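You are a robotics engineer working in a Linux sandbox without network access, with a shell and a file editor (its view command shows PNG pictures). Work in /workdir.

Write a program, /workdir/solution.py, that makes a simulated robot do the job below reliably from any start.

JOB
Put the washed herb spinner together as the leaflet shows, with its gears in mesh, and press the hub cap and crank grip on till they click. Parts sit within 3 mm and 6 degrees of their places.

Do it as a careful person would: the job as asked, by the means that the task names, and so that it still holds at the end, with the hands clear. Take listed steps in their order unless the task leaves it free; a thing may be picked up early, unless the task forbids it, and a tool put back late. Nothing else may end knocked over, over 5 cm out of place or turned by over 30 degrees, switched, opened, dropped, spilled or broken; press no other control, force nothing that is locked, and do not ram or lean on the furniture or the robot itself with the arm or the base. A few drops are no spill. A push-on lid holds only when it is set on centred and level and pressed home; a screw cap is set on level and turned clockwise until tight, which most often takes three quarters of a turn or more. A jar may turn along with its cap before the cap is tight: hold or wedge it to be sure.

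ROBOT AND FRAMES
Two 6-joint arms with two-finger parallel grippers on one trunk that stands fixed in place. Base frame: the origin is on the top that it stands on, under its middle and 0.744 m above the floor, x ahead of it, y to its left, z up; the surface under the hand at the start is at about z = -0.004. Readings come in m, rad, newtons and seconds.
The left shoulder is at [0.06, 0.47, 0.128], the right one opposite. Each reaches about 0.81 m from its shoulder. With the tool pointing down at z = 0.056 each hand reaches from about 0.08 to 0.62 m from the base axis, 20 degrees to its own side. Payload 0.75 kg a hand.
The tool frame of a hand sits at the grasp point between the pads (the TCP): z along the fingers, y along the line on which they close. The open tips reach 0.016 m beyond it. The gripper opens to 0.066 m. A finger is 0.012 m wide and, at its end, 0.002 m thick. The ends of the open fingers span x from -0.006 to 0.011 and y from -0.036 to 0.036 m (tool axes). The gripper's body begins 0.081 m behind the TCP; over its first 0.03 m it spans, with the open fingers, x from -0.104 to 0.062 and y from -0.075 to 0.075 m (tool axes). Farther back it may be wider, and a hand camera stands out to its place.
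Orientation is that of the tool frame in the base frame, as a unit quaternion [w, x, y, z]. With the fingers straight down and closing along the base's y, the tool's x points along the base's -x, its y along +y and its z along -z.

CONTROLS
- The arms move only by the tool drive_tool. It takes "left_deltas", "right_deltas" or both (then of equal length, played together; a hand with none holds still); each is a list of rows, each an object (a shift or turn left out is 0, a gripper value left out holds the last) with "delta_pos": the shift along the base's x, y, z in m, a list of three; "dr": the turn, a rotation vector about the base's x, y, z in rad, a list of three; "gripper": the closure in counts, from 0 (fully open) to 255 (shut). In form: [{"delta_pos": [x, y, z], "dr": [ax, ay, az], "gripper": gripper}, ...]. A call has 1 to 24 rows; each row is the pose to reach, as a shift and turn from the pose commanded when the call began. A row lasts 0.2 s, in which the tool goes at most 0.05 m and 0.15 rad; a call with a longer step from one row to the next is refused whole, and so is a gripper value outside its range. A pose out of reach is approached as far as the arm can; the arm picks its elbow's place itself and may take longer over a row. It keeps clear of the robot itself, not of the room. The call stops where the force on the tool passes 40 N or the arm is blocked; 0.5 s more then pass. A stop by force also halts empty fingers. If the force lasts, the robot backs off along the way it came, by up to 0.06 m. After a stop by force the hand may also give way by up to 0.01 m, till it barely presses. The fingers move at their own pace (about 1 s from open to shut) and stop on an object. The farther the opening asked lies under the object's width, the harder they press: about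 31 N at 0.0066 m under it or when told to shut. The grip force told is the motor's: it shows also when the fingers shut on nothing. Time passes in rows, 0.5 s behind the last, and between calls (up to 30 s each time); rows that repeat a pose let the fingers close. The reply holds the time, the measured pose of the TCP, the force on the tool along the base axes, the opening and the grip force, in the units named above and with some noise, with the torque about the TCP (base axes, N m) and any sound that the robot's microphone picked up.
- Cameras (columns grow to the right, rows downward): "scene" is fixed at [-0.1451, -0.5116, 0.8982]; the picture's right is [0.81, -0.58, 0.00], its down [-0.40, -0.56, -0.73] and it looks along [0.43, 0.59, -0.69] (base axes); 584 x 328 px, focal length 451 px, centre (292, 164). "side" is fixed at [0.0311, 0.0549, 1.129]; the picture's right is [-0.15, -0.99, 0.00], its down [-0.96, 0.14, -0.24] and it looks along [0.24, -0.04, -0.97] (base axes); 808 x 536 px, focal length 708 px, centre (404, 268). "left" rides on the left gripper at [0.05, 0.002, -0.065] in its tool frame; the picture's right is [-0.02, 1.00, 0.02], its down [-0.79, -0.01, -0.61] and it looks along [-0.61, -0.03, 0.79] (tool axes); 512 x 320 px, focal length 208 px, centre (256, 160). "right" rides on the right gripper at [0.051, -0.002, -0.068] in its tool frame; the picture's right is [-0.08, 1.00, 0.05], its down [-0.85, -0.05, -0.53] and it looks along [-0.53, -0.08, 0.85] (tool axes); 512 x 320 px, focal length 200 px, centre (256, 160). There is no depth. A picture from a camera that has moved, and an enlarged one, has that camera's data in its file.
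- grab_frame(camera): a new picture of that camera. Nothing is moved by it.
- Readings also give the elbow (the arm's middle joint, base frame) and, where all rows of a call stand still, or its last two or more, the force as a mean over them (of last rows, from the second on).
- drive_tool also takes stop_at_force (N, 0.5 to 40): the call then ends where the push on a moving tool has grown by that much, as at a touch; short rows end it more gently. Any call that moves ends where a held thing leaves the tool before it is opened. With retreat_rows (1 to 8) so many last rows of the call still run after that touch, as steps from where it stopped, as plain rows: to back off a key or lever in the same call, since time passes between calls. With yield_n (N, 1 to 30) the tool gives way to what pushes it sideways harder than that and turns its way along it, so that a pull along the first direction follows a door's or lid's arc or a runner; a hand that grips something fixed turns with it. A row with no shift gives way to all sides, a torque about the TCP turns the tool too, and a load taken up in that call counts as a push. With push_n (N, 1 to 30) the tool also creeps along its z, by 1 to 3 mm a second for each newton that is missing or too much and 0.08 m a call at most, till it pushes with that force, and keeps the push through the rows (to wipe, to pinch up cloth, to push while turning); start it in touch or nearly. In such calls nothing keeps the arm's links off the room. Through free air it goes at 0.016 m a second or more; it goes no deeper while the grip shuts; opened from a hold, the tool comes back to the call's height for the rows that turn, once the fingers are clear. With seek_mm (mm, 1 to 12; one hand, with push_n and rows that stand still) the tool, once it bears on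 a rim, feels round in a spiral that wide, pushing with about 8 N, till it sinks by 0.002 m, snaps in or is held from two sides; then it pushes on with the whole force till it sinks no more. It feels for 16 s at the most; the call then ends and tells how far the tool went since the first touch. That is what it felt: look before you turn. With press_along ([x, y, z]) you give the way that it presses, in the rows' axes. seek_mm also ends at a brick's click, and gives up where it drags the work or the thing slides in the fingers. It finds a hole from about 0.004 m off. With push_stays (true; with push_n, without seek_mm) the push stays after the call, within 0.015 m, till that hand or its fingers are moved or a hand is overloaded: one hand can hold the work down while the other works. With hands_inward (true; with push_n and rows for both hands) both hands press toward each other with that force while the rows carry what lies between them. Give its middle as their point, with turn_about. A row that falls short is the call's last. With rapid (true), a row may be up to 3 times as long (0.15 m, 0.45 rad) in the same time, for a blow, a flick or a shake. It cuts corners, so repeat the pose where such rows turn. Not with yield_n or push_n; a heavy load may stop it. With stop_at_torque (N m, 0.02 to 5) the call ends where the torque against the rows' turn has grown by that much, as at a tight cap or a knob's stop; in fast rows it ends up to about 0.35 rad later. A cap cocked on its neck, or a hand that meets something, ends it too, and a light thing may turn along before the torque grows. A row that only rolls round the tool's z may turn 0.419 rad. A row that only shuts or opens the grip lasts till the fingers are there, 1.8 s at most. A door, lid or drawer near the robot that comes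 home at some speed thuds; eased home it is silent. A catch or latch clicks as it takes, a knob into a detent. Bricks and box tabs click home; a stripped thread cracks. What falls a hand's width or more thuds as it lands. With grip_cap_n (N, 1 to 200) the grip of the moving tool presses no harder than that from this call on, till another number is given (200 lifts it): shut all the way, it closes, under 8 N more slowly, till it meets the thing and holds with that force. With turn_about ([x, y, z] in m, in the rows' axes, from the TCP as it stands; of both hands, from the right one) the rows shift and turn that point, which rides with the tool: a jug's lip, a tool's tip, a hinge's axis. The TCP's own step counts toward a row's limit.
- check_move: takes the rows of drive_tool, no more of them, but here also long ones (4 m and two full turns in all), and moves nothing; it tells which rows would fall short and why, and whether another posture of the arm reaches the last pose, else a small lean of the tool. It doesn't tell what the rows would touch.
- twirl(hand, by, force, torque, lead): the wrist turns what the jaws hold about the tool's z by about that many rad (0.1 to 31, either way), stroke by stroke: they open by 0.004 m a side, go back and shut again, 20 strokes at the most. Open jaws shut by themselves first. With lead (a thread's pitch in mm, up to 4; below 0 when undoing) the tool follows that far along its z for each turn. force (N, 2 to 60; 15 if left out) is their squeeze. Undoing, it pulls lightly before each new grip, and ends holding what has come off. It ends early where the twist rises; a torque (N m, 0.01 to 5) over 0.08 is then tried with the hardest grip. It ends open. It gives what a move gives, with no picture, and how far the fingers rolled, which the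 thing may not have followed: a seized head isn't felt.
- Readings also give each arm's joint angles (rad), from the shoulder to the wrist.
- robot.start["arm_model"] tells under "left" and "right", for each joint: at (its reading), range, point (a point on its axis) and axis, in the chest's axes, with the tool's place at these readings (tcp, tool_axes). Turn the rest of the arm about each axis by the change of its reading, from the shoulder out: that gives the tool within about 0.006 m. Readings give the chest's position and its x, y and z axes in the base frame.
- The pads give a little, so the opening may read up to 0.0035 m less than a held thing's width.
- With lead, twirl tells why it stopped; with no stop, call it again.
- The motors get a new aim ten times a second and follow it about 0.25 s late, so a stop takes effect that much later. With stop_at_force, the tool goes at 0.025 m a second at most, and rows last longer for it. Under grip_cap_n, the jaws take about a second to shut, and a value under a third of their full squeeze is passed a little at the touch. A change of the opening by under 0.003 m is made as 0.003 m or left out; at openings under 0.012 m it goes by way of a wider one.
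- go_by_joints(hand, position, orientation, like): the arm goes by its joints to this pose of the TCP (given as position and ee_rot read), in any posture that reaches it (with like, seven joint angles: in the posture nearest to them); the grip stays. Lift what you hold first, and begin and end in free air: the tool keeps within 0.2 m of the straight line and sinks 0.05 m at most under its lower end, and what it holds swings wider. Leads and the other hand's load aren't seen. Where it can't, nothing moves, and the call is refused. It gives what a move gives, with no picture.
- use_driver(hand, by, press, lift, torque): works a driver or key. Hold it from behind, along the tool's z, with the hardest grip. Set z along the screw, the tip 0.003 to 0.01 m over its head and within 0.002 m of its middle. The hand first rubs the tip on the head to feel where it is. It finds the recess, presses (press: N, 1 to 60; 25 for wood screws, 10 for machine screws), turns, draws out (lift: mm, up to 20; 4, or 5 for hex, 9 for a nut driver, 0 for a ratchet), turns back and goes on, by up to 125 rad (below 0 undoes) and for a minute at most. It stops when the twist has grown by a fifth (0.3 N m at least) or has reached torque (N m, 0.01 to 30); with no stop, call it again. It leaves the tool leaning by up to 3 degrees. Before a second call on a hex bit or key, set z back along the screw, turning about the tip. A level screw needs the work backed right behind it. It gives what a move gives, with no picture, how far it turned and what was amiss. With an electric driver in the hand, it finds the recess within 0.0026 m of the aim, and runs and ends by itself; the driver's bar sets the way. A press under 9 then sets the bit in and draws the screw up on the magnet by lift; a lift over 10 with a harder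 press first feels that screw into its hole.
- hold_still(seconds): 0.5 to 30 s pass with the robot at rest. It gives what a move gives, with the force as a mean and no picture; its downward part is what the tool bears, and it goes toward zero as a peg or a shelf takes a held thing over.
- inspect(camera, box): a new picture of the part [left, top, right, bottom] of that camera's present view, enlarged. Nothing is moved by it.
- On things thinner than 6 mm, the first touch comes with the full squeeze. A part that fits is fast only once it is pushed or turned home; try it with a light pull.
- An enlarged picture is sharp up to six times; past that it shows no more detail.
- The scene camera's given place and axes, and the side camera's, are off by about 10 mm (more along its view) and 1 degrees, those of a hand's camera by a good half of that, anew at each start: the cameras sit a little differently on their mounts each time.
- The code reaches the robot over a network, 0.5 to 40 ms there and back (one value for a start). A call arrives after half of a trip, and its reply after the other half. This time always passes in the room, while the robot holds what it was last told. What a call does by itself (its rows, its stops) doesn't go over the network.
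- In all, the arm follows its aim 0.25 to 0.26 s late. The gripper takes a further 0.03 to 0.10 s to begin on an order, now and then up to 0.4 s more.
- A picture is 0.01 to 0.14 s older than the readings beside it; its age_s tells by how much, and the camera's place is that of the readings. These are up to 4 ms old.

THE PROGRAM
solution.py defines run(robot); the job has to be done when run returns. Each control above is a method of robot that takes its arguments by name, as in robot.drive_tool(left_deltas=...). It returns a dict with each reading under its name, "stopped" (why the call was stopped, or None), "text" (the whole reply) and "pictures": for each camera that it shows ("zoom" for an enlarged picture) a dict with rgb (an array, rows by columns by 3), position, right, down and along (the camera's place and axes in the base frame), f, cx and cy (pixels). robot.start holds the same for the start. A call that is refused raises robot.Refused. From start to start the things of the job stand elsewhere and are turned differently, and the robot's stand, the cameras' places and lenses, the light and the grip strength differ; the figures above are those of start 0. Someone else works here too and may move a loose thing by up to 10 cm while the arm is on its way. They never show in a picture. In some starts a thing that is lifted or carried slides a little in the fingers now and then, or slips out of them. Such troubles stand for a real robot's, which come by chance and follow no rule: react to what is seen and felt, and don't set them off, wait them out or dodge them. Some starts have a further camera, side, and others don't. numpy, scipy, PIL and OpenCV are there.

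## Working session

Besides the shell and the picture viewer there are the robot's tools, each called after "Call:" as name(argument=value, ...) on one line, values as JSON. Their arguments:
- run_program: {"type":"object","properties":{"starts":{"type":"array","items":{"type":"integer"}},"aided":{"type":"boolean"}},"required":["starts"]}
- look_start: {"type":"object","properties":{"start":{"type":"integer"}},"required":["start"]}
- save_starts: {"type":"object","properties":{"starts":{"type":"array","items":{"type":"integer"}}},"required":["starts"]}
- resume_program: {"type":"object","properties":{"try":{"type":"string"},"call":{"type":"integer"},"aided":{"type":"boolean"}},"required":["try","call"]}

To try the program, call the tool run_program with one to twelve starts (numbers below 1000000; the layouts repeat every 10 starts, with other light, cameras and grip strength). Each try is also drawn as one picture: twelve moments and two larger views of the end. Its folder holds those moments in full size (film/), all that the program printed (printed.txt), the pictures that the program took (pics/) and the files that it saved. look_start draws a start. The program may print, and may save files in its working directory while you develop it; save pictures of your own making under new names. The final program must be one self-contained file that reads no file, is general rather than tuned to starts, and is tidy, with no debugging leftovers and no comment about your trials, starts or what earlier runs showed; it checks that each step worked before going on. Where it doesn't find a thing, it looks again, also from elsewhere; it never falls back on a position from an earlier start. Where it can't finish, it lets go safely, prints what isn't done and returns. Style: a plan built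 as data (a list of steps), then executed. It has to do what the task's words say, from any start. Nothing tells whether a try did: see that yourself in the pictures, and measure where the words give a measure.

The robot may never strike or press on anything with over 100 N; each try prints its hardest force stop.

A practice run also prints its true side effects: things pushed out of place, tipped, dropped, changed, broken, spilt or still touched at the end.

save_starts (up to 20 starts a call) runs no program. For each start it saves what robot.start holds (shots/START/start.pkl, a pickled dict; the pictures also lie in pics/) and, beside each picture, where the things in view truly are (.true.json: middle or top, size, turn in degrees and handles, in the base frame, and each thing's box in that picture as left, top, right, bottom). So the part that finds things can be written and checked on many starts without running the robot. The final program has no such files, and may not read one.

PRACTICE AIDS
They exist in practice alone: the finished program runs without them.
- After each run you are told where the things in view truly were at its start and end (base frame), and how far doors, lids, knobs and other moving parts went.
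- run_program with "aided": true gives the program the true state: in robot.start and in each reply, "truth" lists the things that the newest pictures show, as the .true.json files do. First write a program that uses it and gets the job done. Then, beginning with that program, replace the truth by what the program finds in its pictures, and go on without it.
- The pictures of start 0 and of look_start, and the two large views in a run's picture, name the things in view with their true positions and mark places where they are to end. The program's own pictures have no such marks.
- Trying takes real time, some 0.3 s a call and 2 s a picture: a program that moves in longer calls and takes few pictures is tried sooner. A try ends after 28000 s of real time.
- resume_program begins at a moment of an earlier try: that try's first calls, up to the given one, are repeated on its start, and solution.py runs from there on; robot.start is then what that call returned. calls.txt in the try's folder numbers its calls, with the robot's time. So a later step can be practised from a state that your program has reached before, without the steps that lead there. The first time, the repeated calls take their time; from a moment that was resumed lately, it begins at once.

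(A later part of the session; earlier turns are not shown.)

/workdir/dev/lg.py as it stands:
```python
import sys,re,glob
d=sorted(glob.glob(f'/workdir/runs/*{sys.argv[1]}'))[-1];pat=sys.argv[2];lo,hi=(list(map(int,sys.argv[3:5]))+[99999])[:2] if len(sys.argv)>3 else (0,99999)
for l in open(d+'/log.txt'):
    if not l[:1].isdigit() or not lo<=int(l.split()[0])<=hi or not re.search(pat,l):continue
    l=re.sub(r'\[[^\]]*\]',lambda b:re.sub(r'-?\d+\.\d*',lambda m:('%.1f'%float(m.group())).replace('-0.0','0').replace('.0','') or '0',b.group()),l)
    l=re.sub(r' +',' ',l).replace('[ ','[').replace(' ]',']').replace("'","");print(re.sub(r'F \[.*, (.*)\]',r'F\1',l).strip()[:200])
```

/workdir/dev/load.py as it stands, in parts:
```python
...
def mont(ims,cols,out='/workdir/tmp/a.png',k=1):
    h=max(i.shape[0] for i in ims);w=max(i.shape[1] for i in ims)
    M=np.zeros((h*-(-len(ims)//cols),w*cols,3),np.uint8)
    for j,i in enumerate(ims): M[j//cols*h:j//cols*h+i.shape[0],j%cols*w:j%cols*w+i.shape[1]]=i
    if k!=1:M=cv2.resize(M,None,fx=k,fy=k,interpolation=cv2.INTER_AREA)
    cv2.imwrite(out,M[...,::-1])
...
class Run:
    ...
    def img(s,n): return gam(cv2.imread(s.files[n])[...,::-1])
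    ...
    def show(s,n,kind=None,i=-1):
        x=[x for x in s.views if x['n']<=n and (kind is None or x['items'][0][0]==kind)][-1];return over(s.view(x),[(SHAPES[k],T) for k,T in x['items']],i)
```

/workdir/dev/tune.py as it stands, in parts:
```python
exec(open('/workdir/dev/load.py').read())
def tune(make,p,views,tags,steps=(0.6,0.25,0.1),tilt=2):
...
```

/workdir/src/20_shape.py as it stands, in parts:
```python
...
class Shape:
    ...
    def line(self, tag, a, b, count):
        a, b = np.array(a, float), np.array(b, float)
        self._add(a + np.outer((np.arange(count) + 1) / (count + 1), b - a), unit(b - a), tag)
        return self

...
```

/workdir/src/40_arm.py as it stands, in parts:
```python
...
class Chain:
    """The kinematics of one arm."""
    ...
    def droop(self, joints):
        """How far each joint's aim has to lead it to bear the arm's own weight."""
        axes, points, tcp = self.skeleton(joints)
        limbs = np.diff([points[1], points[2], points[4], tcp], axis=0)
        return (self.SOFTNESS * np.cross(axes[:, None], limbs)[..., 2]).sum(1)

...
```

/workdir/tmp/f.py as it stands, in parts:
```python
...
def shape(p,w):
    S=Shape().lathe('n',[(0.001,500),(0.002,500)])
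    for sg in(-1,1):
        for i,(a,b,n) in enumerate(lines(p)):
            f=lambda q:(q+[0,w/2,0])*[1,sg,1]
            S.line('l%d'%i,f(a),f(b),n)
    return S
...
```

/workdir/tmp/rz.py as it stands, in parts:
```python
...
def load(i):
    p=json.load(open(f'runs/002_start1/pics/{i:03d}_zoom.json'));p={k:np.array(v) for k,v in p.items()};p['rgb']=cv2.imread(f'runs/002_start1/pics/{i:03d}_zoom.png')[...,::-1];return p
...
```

Call:
run_program(starts=[30,32,38], aided=true)

```text
start 30: the program ran to its end; ended at 348 s after 473 calls; force stops 0; side effects: none; picture: runs/016_start30/film.png
truly, at the start (base frame, m): spinner bowl middle [0.38, 0.183, 0.036], turned -63.0 degrees; spinner basket middle [0.268, 0.36, 0.026], turned -121.0 degrees; drive plate middle [0.453, 0.37, 0.023], turned -97.0 degrees; spinner lid middle [0.459, -0.045, 0.009], turned -102.0 degrees; pinion gear middle [0.518, 0.448, 0.005], turned -72.0 degrees; idler gear middle [0.269, -0.138, 0.005], turned -94.0 degrees; idler gear middle [0.26, 0.169, 0.005], turned -111.0 degrees; idler gear middle [0.256, 0.121, 0.005], turned -63.0 degrees; crank wheel middle [0.322, -0.016, 0.017], turned -99.0 degrees; hub cap middle [0.225, 0.013, 0.003], turned 87.0 degrees; crank grip middle [0.173, 0.218, 0.009], turned 78.0 degrees; sediment cartridge middle [0.452, -0.395, 0.042], turned -106.0 degrees; resin cartridge middle [0.34, -0.371, 0.042], turned -116.0 degrees; filter base middle [0.369, -0.571, 0.019], turned -107.0 degrees; filter housing middle [0.486, -0.293, 0.056], turned 103.0 degrees; seal ring middle [0.226, -0.458, 0.012], turned -92.0 degrees
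truly, at the end (base frame, m): spinner bowl middle [0.379, 0.182, 0.036], turned -62.0 degrees; spinner basket middle [0.379, 0.182, 0.035], turned -116.0 degrees; drive plate middle [0.259, 0.361, 0.023], turned -112.0 degrees; spinner lid middle [0.459, -0.045, 0.009], turned -102.0 degrees; pinion gear middle [0.518, 0.448, 0.005], turned -72.0 degrees; idler gear middle [0.269, -0.138, 0.005], turned -94.0 degrees; idler gear middle [0.26, 0.169, 0.005], turned -111.0 degrees; idler gear middle [0.256, 0.121, 0.005], turned -63.0 degrees; crank wheel middle [0.322, -0.016, 0.017], turned -99.0 degrees; hub cap middle [0.225, 0.013, 0.003], turned 87.0 degrees; crank grip middle [0.173, 0.218, 0.009], turned 78.0 degrees; resin cartridge middle [0.34, -0.371, 0.042], turned -116.0 degrees; purple lolly stick middle [0.29, 0.614, 0.044], turned -92.0 degrees; carbon cartridge middle [0.209, -0.366, 0.042], turned -140.0 degrees; seal ring middle [0.226, -0.458, 0.012], turned -92.0 degrees; orange lolly stick middle [0.365, 0.612, 0.044], turned -92.0 degrees
Not fitted: drive plate, lid, pinion, idler 1, idler 2, idler 3, crank wheel, hub cap, crank grip - the bowl is not where it should be

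start 32: the program ran to its end; ended at 391 s after 507 calls; force stops 0; side effects: none; picture: runs/016_start32/film.png
truly, at the start (base frame, m): spinner bowl middle [0.449, 0.158, 0.039], turned -63.0 degrees; spinner basket middle [0.477, 0.379, 0.029], turned -102.0 degrees; drive plate middle [0.315, 0.378, 0.026], turned -80.0 degrees; spinner lid middle [0.483, -0.02, 0.012], turned -83.0 degrees; pinion gear middle [0.245, 0.234, 0.008], turned -87.0 degrees; idler gear middle [0.307, 0.491, 0.008], turned -116.0 degrees; idler gear middle [0.318, 0.15, 0.008], turned -108.0 degrees; idler gear middle [0.304, 0.071, 0.008], turned -82.0 degrees; crank wheel middle [0.289, -0.04, 0.02], turned -61.0 degrees; hub cap middle [0.424, -0.161, 0.006], turned 73.0 degrees; crank grip middle [0.294, -0.113, 0.013], turned 60.0 degrees; sediment cartridge middle [0.451, -0.36, 0.045], turned -60.0 degrees; filter base middle [0.398, -0.554, 0.023], turned -81.0 degrees; carbon cartridge middle [0.294, -0.372, 0.045], turned -99.0 degrees; resin cartridge middle [0.352, -0.33, 0.045], turned -121.0 degrees; seal ring middle [0.227, -0.542, 0.015], turned -71.0 degrees
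truly, at the end (base frame, m): spinner bowl middle [0.449, 0.159, 0.039], turned -62.0 degrees; spinner basket middle [0.449, 0.159, 0.038], turned -103.0 degrees; drive plate middle [0.448, 0.159, 0.089], turned -109.0 degrees; spinner lid middle [0.336, 0.36, 0.012], turned -84.0 degrees; pinion gear middle [0.245, 0.234, 0.008], turned -87.0 degrees; idler gear middle [0.307, 0.491, 0.008], turned -116.0 degrees; idler gear middle [0.318, 0.15, 0.008], turned -108.0 degrees; idler gear middle [0.304, 0.071, 0.008], turned -82.0 degrees; crank wheel middle [0.289, -0.04, 0.02], turned -61.0 degrees; hub cap middle [0.424, -0.161, 0.006], turned 73.0 degrees; crank grip middle [0.294, -0.113, 0.013], turned 60.0 degrees; carbon cartridge middle [0.294, -0.372, 0.045], turned -99.0 degrees; purple lolly stick middle [0.254, 0.627, 0.047], turned -82.0 degrees; seal ring middle [0.196, -0.455, 0.015], turned -71.0 degrees; seal ring middle [0.227, -0.542, 0.015], turned -71.0 degrees; resin cartridge middle [0.352, -0.33, 0.045], turned -121.0 degrees
Not fitted: lid, pinion, idler 1, idler 2, idler 3, crank wheel, hub cap, crank grip - the bowl is not where it should be

start 38: the program ran to its end; ended at 350 s after 428 calls; force stops 0; side effects: none; picture: runs/016_start38/film.png
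truly, at the start (base frame, m): spinner bowl middle [0.396, 0.136, 0.038], turned -78.0 degrees; spinner basket middle [0.299, 0.34, 0.028], turned -100.0 degrees; drive plate middle [0.486, 0.364, 0.024], turned -76.0 degrees; spinner lid middle [0.449, -0.062, 0.01], turned -78.0 degrees; pinion gear middle [0.254, 0.116, 0.005], turned -113.0 degrees; idler gear middle [0.196, 0.15, 0.005], turned -93.0 degrees; idler gear middle [0.266, 0.163, 0.005], turned -96.0 degrees; idler gear middle [0.373, 0.448, 0.005], turned -74.0 degrees; crank wheel middle [0.266, -0.055, 0.018], turned -93.0 degrees; hub cap middle [0.282, -0.143, 0.003], turned 83.0 degrees; crank grip middle [0.309, -0.205, 0.01], turned 56.0 degrees; filter housing middle [0.356, -0.247, 0.058], turned 40.0 degrees; filter housing middle [0.26, -0.287, 0.058], turned 116.0 degrees; filter housing middle [0.451, -0.306, 0.058], turned 102.0 degrees; resin cartridge middle [0.359, -0.371, 0.042], turned -108.0 degrees; carbon cartridge middle [0.265, -0.386, 0.042], turned -111.0 degrees
truly, at the end (base frame, m): spinner bowl middle [0.396, 0.137, 0.038], turned -78.0 degrees; spinner basket middle [0.396, 0.137, 0.037], turned -120.0 degrees; drive plate middle [0.47, 0.341, 0.024], turned -78.0 degrees; spinner lid middle [0.449, -0.062, 0.01], turned -78.0 degrees; pinion gear middle [0.254, 0.116, 0.005], turned -113.0 degrees; idler gear middle [0.196, 0.15, 0.005], turned -93.0 degrees; idler gear middle [0.266, 0.163, 0.005], turned -96.0 degrees; idler gear middle [0.373, 0.448, 0.005], turned -74.0 degrees; crank wheel middle [0.266, -0.055, 0.018], turned -93.0 degrees; hub cap middle [0.282, -0.143, 0.003], turned 83.0 degrees; crank grip middle [0.309, -0.205, 0.01], turned 56.0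 degrees; carbon cartridge middle [0.265, -0.386, 0.042], turned -111.0 degrees; purple lolly stick middle [0.275, 0.602, 0.044], turned -89.0 degrees; orange lolly stick middle [0.35, 0.604, 0.044], turned -89.0 degrees; resin cartridge middle [0.359, -0.371, 0.042], turned -108.0 degrees; seal ring middle [0.201, -0.5, 0.013], turned -104.0 degrees
Not fitted: drive plate, lid, pinion, idler 1, idler 2, idler 3, crank wheel, hub cap, crank grip - the bowl is not where it should be
```

```bash
cd /workdir; for s in 30 32; do python dev/lg.py 016_start$s 'ERR|SETB|CHECK|see bowl|TEXT|PICK|WRIG' 80 | awk '{print} /SETBACK the bowl/{exit}' | cut -c1-130 | tail -n 32; done; cat > dev/sh.py <<'E'
exec(open('/workdir/dev/load.py').read())
ims=[];Rs={}
for a in sys.argv[1:]:
    if 'start' in a: R=Run(a);continue
    n,*r=a.split(':');n=int(n)
    I=R.img(n) if not r else R.show(n,r[0] or None,int(r[1]) if len(r)>1 else -1)
    I=cv2.resize(I,(512,round(512*I.shape[0]/I.shape[1])),interpolation=cv2.INTER_AREA);cv2.putText(I,a,(3,14),0,0.5,(0,255,255));ims.append(I)
mont(ims,3 if len(ims)!=4 else 2,k=float(os.environ.get('K',0.8)))
E
```

```text
110 ERR basket [-0.7 1.3 77.5] tilt [0.3 0.2] turn 0.0 up -0.02
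114 see bowl 0.79 39 d [-0.1 0.7 0.3 0.3 0.3 0] z 0.66 tilt [1.4 -1.2] yaw 0.0
114 ERR basket [-0.5 1.3 70.5] tilt [-0.1 0.1] turn 0.0 up 0.14
118 see bowl 0.77 38 d [-0.9 0.1 -0.3 0.6 0.1 0] z 0.32 tilt [1.6 -1.9] yaw 0.0
118 ERR basket [0.4 0.5 56.9] tilt [0.8 0.4] turn 0.0 up 0.09
122 see bowl 0.73 42 d [-2.2 -2.8 -2.7 -2.2 1.4 0.1] z -2.4 tilt [2.9 0.3] yaw 0.0
122 ERR basket [0.9 1.7 45.5] tilt [-1.6 1.7] turn 0.0 up -0.12
126 see bowl 0.67 48 d [1.6 0.2 1.3 0.3 -0.9 0] z -1.13 tilt [2 0.1] yaw 0.0
126 ERR basket [0.6 2 31.3] tilt [-1.3 0.8] turn 0.0 up 1.05
130 see bowl 0.72 45 d [0.6 0.8 1 0.4 -0.3 0] z -0.09 tilt [1.7 -0.3] yaw 0.0
130 ERR basket [0.7 1.3 16.1] tilt [-0.8 0.6] turn 0.0 up 0.86
134 see bowl 0.67 85 d [2.8 -1.2 -1.1 -0.3 -1.7 0] z -1.15 tilt [0.1 0] yaw 0.0
134 ERR basket [-1.9 2.9 14.3] tilt [-1.4 -1.4] turn 0.0 up 0.33
138 see bowl 0.68 85 d [0.4 -0.6 0.2 -0.2 -0.2 0] z -0.96 tilt [-0.1 0.2] yaw 0.0
138 ERR basket [-0.4 0.6 14.9] tilt [-0.5 -0.7] turn 0.0 up -3.18
142 see bowl 0.7 62 d [-1.7 1.2 0 0.2 0.7 0] z -0.93 tilt [0.6 0] yaw 0.0
142 ERR basket [3.3 -2.3 12.9] tilt [0.1 0.5] turn 0.0 up 5.09
143 WRIGGLE
147 see bowl 0.66 94 d [0.9 -0.2 -1.3 0.1 -0.5 0] z -2.2 tilt [0.1 0] yaw 0.0
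147 ERR basket [-0.2 -0.3 11.5] tilt [-0.4 -0.6] turn 0.0 up 2.34
151 see bowl 0.74 91 d [0.6 0 0.2 0.1 -0.2 0] z -1.95 tilt [-0.1 -0.1] yaw 0.0
151 ERR basket [1.4 -1.3 8.3] tilt [-0.3 -0.4] turn 0.0 up 2.44
155 see bowl 0.72 90 d [-0.4 -0.5 -0.1 -0.1 0.1 0] z -2.05 tilt [0 0] yaw 0.0
155 ERR basket [1.8 -0.4 7.2] tilt [-0.6 -0.4] turn 0.0 up 3.65
159 see bowl 0.74 86 d [-0.6 0.1 0 0.1 0 0] z -2.0 tilt [0.1 -0.1] yaw 0.0
159 ERR basket [3.1 -0.6 6.3] tilt [-0.6 -0.3] turn 0.0 up 5.29
165 see bowl 0.78 154 d [-0.7 -0.6 -0.8 -0.1 0.1 0] z -2.75 tilt [0.1 0] yaw 0.0
166 CHECK basket [0.5 0.4 0.3] tilt [0 0.1]
166 PICK drive plate left -15.0 0.0 1 0.0 [455.1 371.7 -2.9]
188 see bowl 0.0 0 d [0 0 0 0 0 0] z -2.75 tilt [0.1 0] yaw 0.0
188 see bowl 0.0 0 d [0 0 0 0 0 0] z -2.75 tilt [0.1 0] yaw 0.0
188 SETBACK the bowl is not where it should be
154 see bowl 0.84 219 d [-0.7 1.4 -0.6 0.4 0.1 0] z -0.48 tilt [0.1 -0.2] yaw -0.0
155 CHECK basket [0.3 -0.6 0.2] tilt [0.2 0]
155 PICK drive plate left -15.0 0.0 1 0.02 [318.8 376.5 0.4]
178 see bowl 0.85 37 d [-1 -0.1 0.3 0.1 0.9 0] z -0.16 tilt [1 -0.3] yaw -0.0
178 ERR drive plate [1.1 1.9 40.9] tilt [0.5 1.1] turn 0.0 up -1.84
182 see bowl 0.81 76 d [0.1 -0.7 0.5 0.2 0 0] z 0.33 tilt [1 -0.5] yaw -0.0
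182 ERR drive plate [-0.4 0.4 27.9] tilt [0 0] turn 0.0 up 1.01
186 see bowl 0.82 90 d [0.3 -0.1 0.5 0 -0.1 0] z 0.81 tilt [0.8 -0.5] yaw -0.0
186 ERR drive plate [0 0.2 25.4] tilt [0 -0.2] turn 0.0 up 0.15
190 see bowl 0.8 133 d [0.6 -0.3 -0.2 -0.3 -0.5 0] z 0.63 tilt [0.3 -0.2] yaw -0.0
190 ERR drive plate [-0.1 0.3 21] tilt [-0.6 -1.1] turn 0.0 up -1.1
194 see bowl 0.82 155 d [0 -0.2 -0.3 -0.2 -0.3 0] z 0.36 tilt [0.1 -0.1] yaw -0.0
194 ERR drive plate [1.3 -0.5 15.2] tilt [-0.9 -1.6] turn 0.0 up 0.93
198 see bowl 0.85 153 d [0.8 0.9 0 0.1 0 0] z 0.38 tilt [0.1 -0.1] yaw -0.0
198 ERR drive plate [-0.2 -0.5 8.7] tilt [-0.9 -1.9] turn 0.0 up 0.5
202 see bowl 0.85 151 d [-0.4 -0.3 0 -0.1 -0.1 0] z 0.37 tilt [0 -0.1] yaw -0.0
202 ERR drive plate [0.5 0.6 7.3] tilt [-0.3 -0.5] turn 0.0 up -4.82
206 see bowl 0.85 150 d [0 0.2 0.3 0.1 0 0] z 0.68 tilt [0 -0.1] yaw -0.0
206 ERR drive plate [0.8 1.1 4.2] tilt [-0.5 -0.5] turn 0.0 up 4.22
207 WRIGGLE
211 see bowl 0.85 147 d [-0.1 0 -0.1 0 0.1 0] z 0.6 tilt [0.1 -0.2] yaw -0.0
211 ERR drive plate [0.3 -0.7 3.2] tilt [-0.2 -0.1] turn 0.0 up 3.2
215 see bowl 0.83 149 d [0 -0.2 0.2 0.1 0.2 0] z 0.78 tilt [0.3 -0.3] yaw -0.0
215 ERR drive plate [-0.3 0.2 0.9] tilt [-0.3 -0.1] turn 0.0 up 1.13
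219 see bowl 0.81 146 d [-0.2 0.4 -1 -0.1 -0.1 0] z -0.27 tilt [0.1 -0.2] yaw -0.0
219 ERR drive plate [0.7 -0.8 0.5] tilt [-0.4 -0.3] turn 0.0 up 2.2
225 see bowl 0.84 178 d [0.1 -0.1 0.8 0 0 0] z 0.59 tilt [0.1 -0.2] yaw -0.0
226 CHECK drive plate [-0.4 -0.1 0.3] tilt [0.3 0.3]
226 PICK lid left -45.0 30.0 -1 1.81 [486.8 -20.9 1.7]
249 see bowl 0.0 0 d [0 0 0 0 0 0] z 0.59 tilt [0.1 -0.2] yaw -0.0
250 see bowl 0.0 0 d [0 0 0 0 0 0] z 0.59 tilt [0.1 -0.2] yaw -0.0
250 SETBACK the bowl is not where it should be
```

```bash
cd /workdir && python dev/sh.py 016_start30 122:bowl:0 138:bowl:0 188:plate:0 016_start32 178:bowl:0 198:bowl:0 250:lid:0; python dev/lg.py 016_start30 'move|trim' 130 160 | cut -c1-140;python dev/lg.py 016_start32 'move|trim' 178 220| cut -c1-140
```

```text
131 trim [-0.1 0 -2.5] 0.0 miss [0.8 0.2 0.3]
135 move left [0.3 -1.2 4.4 -1.4 -1.4 0] miss [0.5 -0.3 -3.2 0.3 0.5 0.1] W [4.5 7.1 7 1 0.4 3.2]
139 trim [0 0 -7] 0.0 miss [1.3 -0.9 5.1]
144 move left [0.1 0.8 0 0 0 1.5] miss [-0.8 0.3 2.3 -0.3 -0.2 -0.1] W [4.5 7.8 7 1 0.4 3.2]
148 trim [0 0 -5.5] 0.0 miss [1.5 -0.6 2.4]
152 trim [0 0 -2.5] 0.0 miss [1.4 -0.2 3.6]
156 trim [0 0 -2.5] 0.0 miss [1.9 -0.2 5.3]
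160 move left [1.9 -0.2 5.3 -0.4 -0.9 0] miss [0.3 0.2 0 0.1 -0.1 0.5] W [4.5 7.8 7 1 0.4 3.2]
179 move left [-0.2 -2.3 -13.5 0.5 1.1 0] miss [-0.4 -0.8 1 0.1 0 -0.1] W [3.8 8.9 7.3 0.5 1.6 3.6]
183 move left [0.4 -0.4 -2.2 0 0 0] miss [0.1 0 0.1 0 0.1 0] W [3.8 8.9 7.3 0.5 1.6 3.6]
187 trim [0 -0.1 -3.4] 0.0 miss [-0.1 0.2 -1.1]
191 trim [0 0 -7] 0.0 miss [0.8 -0.6 0.9]
195 move left [0 0 -6.2 0 0 0] miss [0.3 0.3 0.5 -0.2 0 0.1] W [3.8 8.9 7.3 0.5 1.6 3.6]
199 move left [-1.5 1.3 3.5 -0.9 -1.9 0] miss [0.4 0.1 -4.8 0.2 0.4 -0.1] W [3.8 8.9 7.3 0.5 1.6 3.6]
203 trim [0 0 -7] 0.0 miss [0.1 0.7 4.2]
208 move left [-1 2 0 0 0 1.5] miss [-0.7 -0.9 3.2 -0.1 -0.4 -0.2] W [3.8 9.4 7.3 0.5 1.6 3.6]
212 trim [0 0 -3.2] 0.0 miss [-0.5 0.6 1.1]
216 trim [0 0 -2.5] 0.0 miss [0.1 0.2 2.2]
220 move left [0.1 0.2 2.2 -0.1 -0.2 0.2] miss [-0.8 0.3 0 0.1 0.2 0.1] W [3.8 9.4 7.3 0.5 1.6 3.6]
```

View /workdir/tmp/a.png

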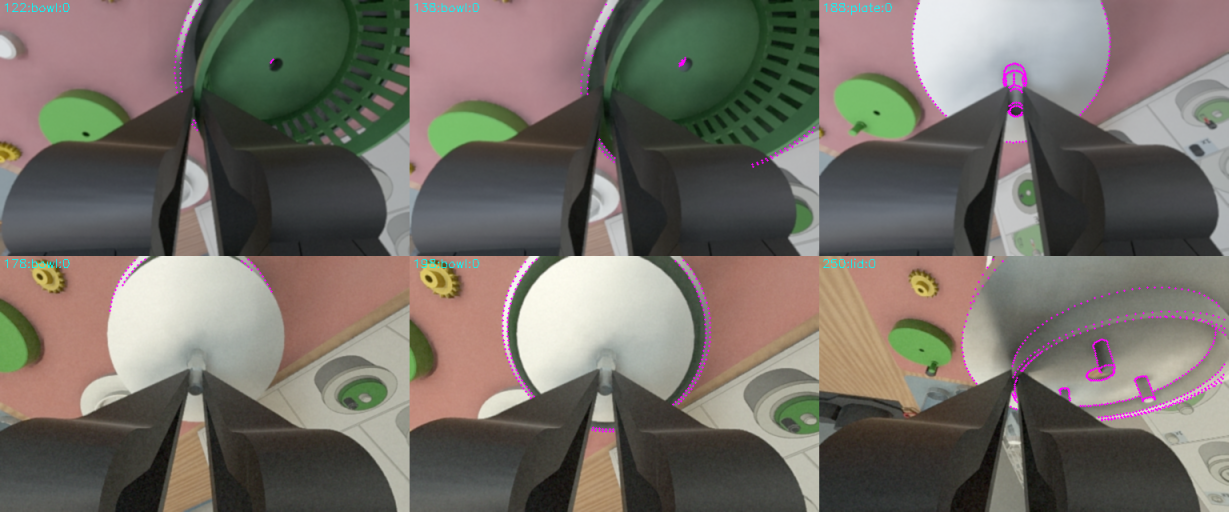

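```bash
cd /workdir && cat > dev/jl.py <<'E'
exec(open('/workdir/dev/load.py').read())
R=Run(sys.argv[1]);lo,hi=map(int,sys.argv[2:4]);c=Chain(pickle.load(open('/workdir/shots/0/start.pkl','rb')),'left');A=[a for a in R.arm if a['side']=='left']
f=lambda v:' '.join('%4.0f'%x for x in v*1e3)
for p,a in zip(A,A[1:]):
    if lo<=a['n']<=hi: print(a['n'],'dq',f(a['q']-p['q']),'| lag',f(a['aim']-a['q']-c.droop(a['q'])),'| str',f(a['strain']),'| F',round(a['F'][2]))
E
python dev/jl.py 016_start32 160 225; python dev/jl.py 016_start30 120 150
```

```text
160 dq  -11   66   89    0 -152   -5 | lag    3  -76  -83   -1  150   -2 | str   -4    9    8    0   -1   -4 | F 4
163 dq   -1   26   31   -2  -59    2 | lag   -6  -21  -24    2   58   -4 | str   -0    9    8    0   -1    4 | F 2
166 dq    0   19   12    0  -30    0 | lag   -3  -12   -7    3   29    6 | str   -4    9    8    0   -1   -4 | F 2
169 dq    0    2    0    0   -3    0 | lag   -8    5    5    5    0   -2 | str   -4    9    8    0   -1   -4 | F 4
172 dq    0  -72  -64    4  136    0 | lag   -8   77   69    1 -136   -2 | str   -0   -9   -8    0    1   -0 | F -5
175 dq  324  686 -1187   -2  501 -194 | lag -328 -689 1179    3 -503  195 | str    4    9   -7   -0    1   -4 | F -4
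179 dq    4   26   -2    4   -2    2 | lag    1  -15  -18   -5   12   -4 | str    4    9    7    0   -1    4 | F 2
183 dq    0    4    0    0   -3    0 | lag    3    5    2    2    5    5 | str    0    9    7   -0   -2    0 | F 0
187 dq    0    9    0    0    0    0 | lag   -1   -1    4    1   -1    1 | str    0    9    0    0   -2   -0 | F -2
191 dq    0   12    0    0   -7    0 | lag   -1   -7   -3    2    5    1 | str    0    9    0    0   -2   -0 | F -1
195 dq   -2    2   19    3  -16    0 | lag    1    5  -22   -1   19    1 | str   -0    9    7    0   -2   -0 | F 2
199 dq    2  -30   55   -7  -52    0 | lag   -1   37  -51    6   51    1 | str    4   -9    7   -1   -2    4 | F 0
203 dq    0    5    1   -3   -2    0 | lag    6  -25    2   -0    2    8 | str    0    9    0   -0   -2    0 | F -2
208 dq    3    2    0    1   -2    0 | lag   -1    4   -5   -1    1    5 | str   -4   -9    7    1   -2    4 | F 2
212 dq    0    3    2   -1    0    3 | lag   -4  -17    0    1    1    5 | str   -0    9    0   -0   -2    0 | F -1
216 dq    0    4   -2    0   -2    0 | lag   -1    4   -5    0    2    2 | str   -0    9    0   -0   -2    0 | F 1
220 dq    0    0    0    1    4    2 | lag   -1    9   -5   -1   -3   -0 | str   -0   -9    0   -1    2    4 | F -3
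221 dq    0    0    0   -1   -5    2 | lag   -1  -14   -5   -1    6    4 | str   -0   -9    0   -1    2    4 | F 0
222 dq    0   -2  -85    0   92    0 | lag   -1  -12   80   -1  -86    4 | str   -0   -9   -7    0    2   -0 | F -3
223 dq   -3  -47   42    3  -24  103 | lag    2   28  -51   -4   26 -103 | str   -4   -9    7    1   -2    4 | F 2
123 dq    0   10   29    0  -40    0 | lag   -2   -6  -26    2   41   -3 | str    4    7    7    0   -0    3 | F 2
127 dq    0   14   28    0  -43    0 | lag    4   -8  -23    2   42    4 | str    4    7    7    0   -0    0 | F 2
131 dq    0    7    0    0    0    0 | lag    4   -1    5    3    0    1 | str    0    7    0    0   -0   -0 | F -1
135 dq    0  -12   14    2  -27    0 | lag    0   16  -15    1   25    1 | str    4   -7    7   -1   -0    3 | F -1
139 dq    0    2    4   -2  -17    0 | lag    7  -23    8   -0   10    6 | str    0    7    0    0   -0   -0 | F 1
144 dq    1    5    2    2    7    0 | lag    1    2   -1   -1   -3    3 | str   -4   -8    7    1   -0    3 | F -1
148 dq    0    7    0   -4  -11    2 | lag   -3  -20    6    4    8    4 | str   -0    8    0    0   -0   -0 | F 2
```

```bash
cd /workdir && cat > dev/fr.py <<'E'
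exec(open('/workdir/dev/load.py').read())
c=Chain(pickle.load(open('/workdir/shots/0/start.pkl','rb')),'left');np.set_printoptions(precision=1);ims=[]
for name in sys.argv[1:]:
    R=Run(name);A=[a for a in R.arm if a['side']=='left'];old=name<'017'
    D=[((b if old else a)['aim']-a['q']-c.droop(a['q']),a['q']-p['q'],np.sign(a['strain']),c.droop(a['q']),a['q']) for p,a,b in zip(A,A[1:],A[2:])]
    lag,dq,sg,dr,q=(np.array(x) for x in zip(*D));lag*=1e3;dq*=1e3;dr*=1e3
    for j in (0,1,2,4):
        m=(sg[:,j]*dq[:,j]>3)&(abs(lag[:,j])<35);x=dr[m,max(j,1)];X=np.c_[np.ones(m.sum()),x,sg[m,j],sg[m,j]*abs(x)];w=np.linalg.lstsq(X,lag[m,j],rcond=None)[0]
        print(name,j,m.sum(),w.round(2).tolist(),'res',np.std(lag[m,j]-X@w).round(1))
        I=np.full((250,300,3),255,np.uint8);cv2.line(I,(0,125),(300,125),(200,200,200));I[:,0]=0;I[0]=0
        for xx,l,s,d in zip(x,lag[m,j],sg[m,j],dq[m,j]):cv2.circle(I,(int(abs(xx)*15),int(125-l*5)),2 if abs(d)<40 else 4,(255,0,0) if s>0 else (0,0,255),-1 if abs(d)<40 else 1)
        ims.append(I)
mont(ims,4)
E
python dev/fr.py 016_start30 016_start32 016_start38
```

```text
016_start30 0 49 [-2.89, -0.18, 8.07, -0.27] res 2.3
016_start30 1 89 [3.74, 0.72, -0.46, 0.94] res 2.7
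016_start30 2 86 [5.99, 0.99, -0.48, 0.95] res 2.7
016_start30 4 89 [2.65, -14.96, 1.93, -8.63] res 2.5
016_start32 0 56 [-0.73, -0.08, 5.22, -0.09] res 2.2
016_start32 1 111 [8.55, 0.95, -1.74, 1.08] res 2.7
016_start32 2 95 [-4.05, -0.09, 10.88, -0.36] res 3.7
016_start32 4 107 [0.08, -0.67, 2.13, -1.68] res 3.8
016_start38 0 50 [0.66, 0.08, 4.24, 0.09] res 2.6
016_start38 1 95 [6.51, 0.85, 1.5, 0.86] res 4.7
016_start38 2 95 [-1.25, 0.03, -2.43, 1.27] res 4.7
016_start38 4 96 [-4.4, -9.61, 1.53, 3.11] res 3.9
```

View /workdir/tmp/a.png

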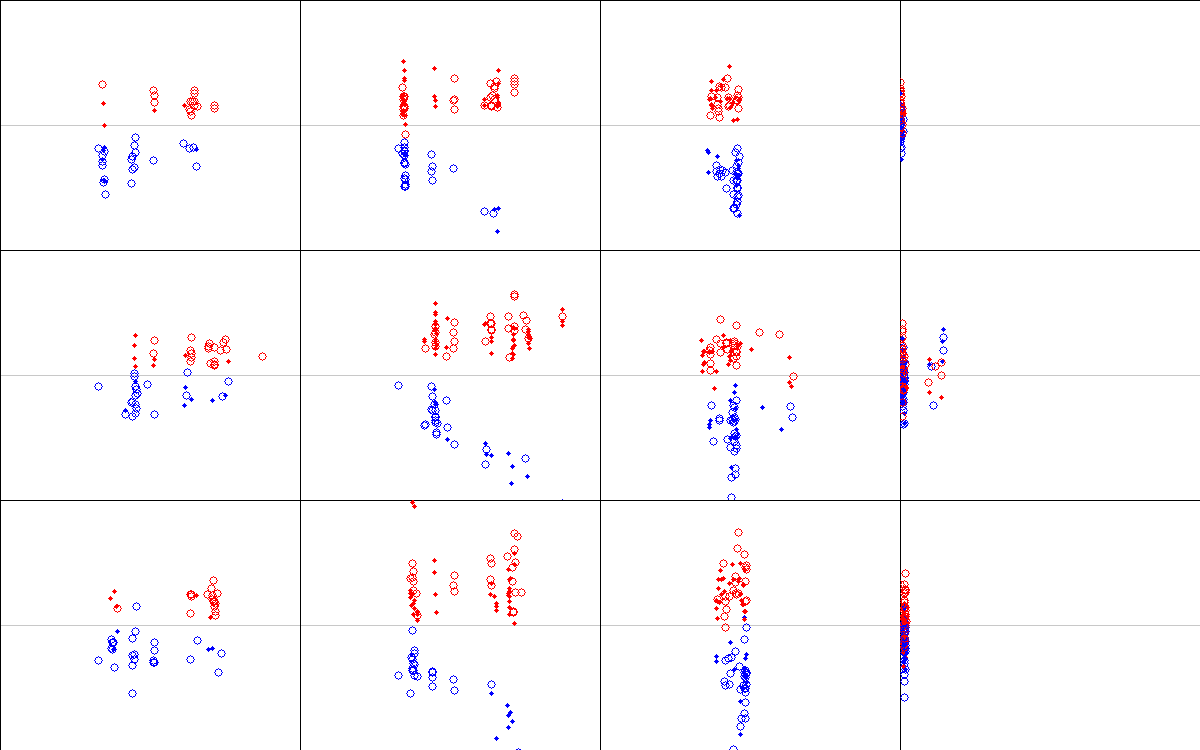

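```bash
cd /workdir && wc -l src/* && cat build.py
```

```text
   93 src/10_head.py
   69 src/20_shape.py
  127 src/25_parts.py
  214 src/30_view.py
  267 src/40_arm.py
  164 src/50_scene.py
  115 src/60_plan.py
  356 src/70_job.py
 1405 total
import glob,sys
args=sys.argv[1:]
text=''.join(open(f).read() for f in sorted(glob.glob('/workdir/src/*.py')))
if 'final' in args: text=''.join(l for l in text.splitlines(True) if not l.rstrip().endswith('#dbg')).rstrip()+'\n'
else: text+=''.join(open(f'/workdir/dev/{f}.py').read() for f in ['hook']+args)
compile(text,'solution.py','exec');open('/workdir/solution.py','w').write(text)
```

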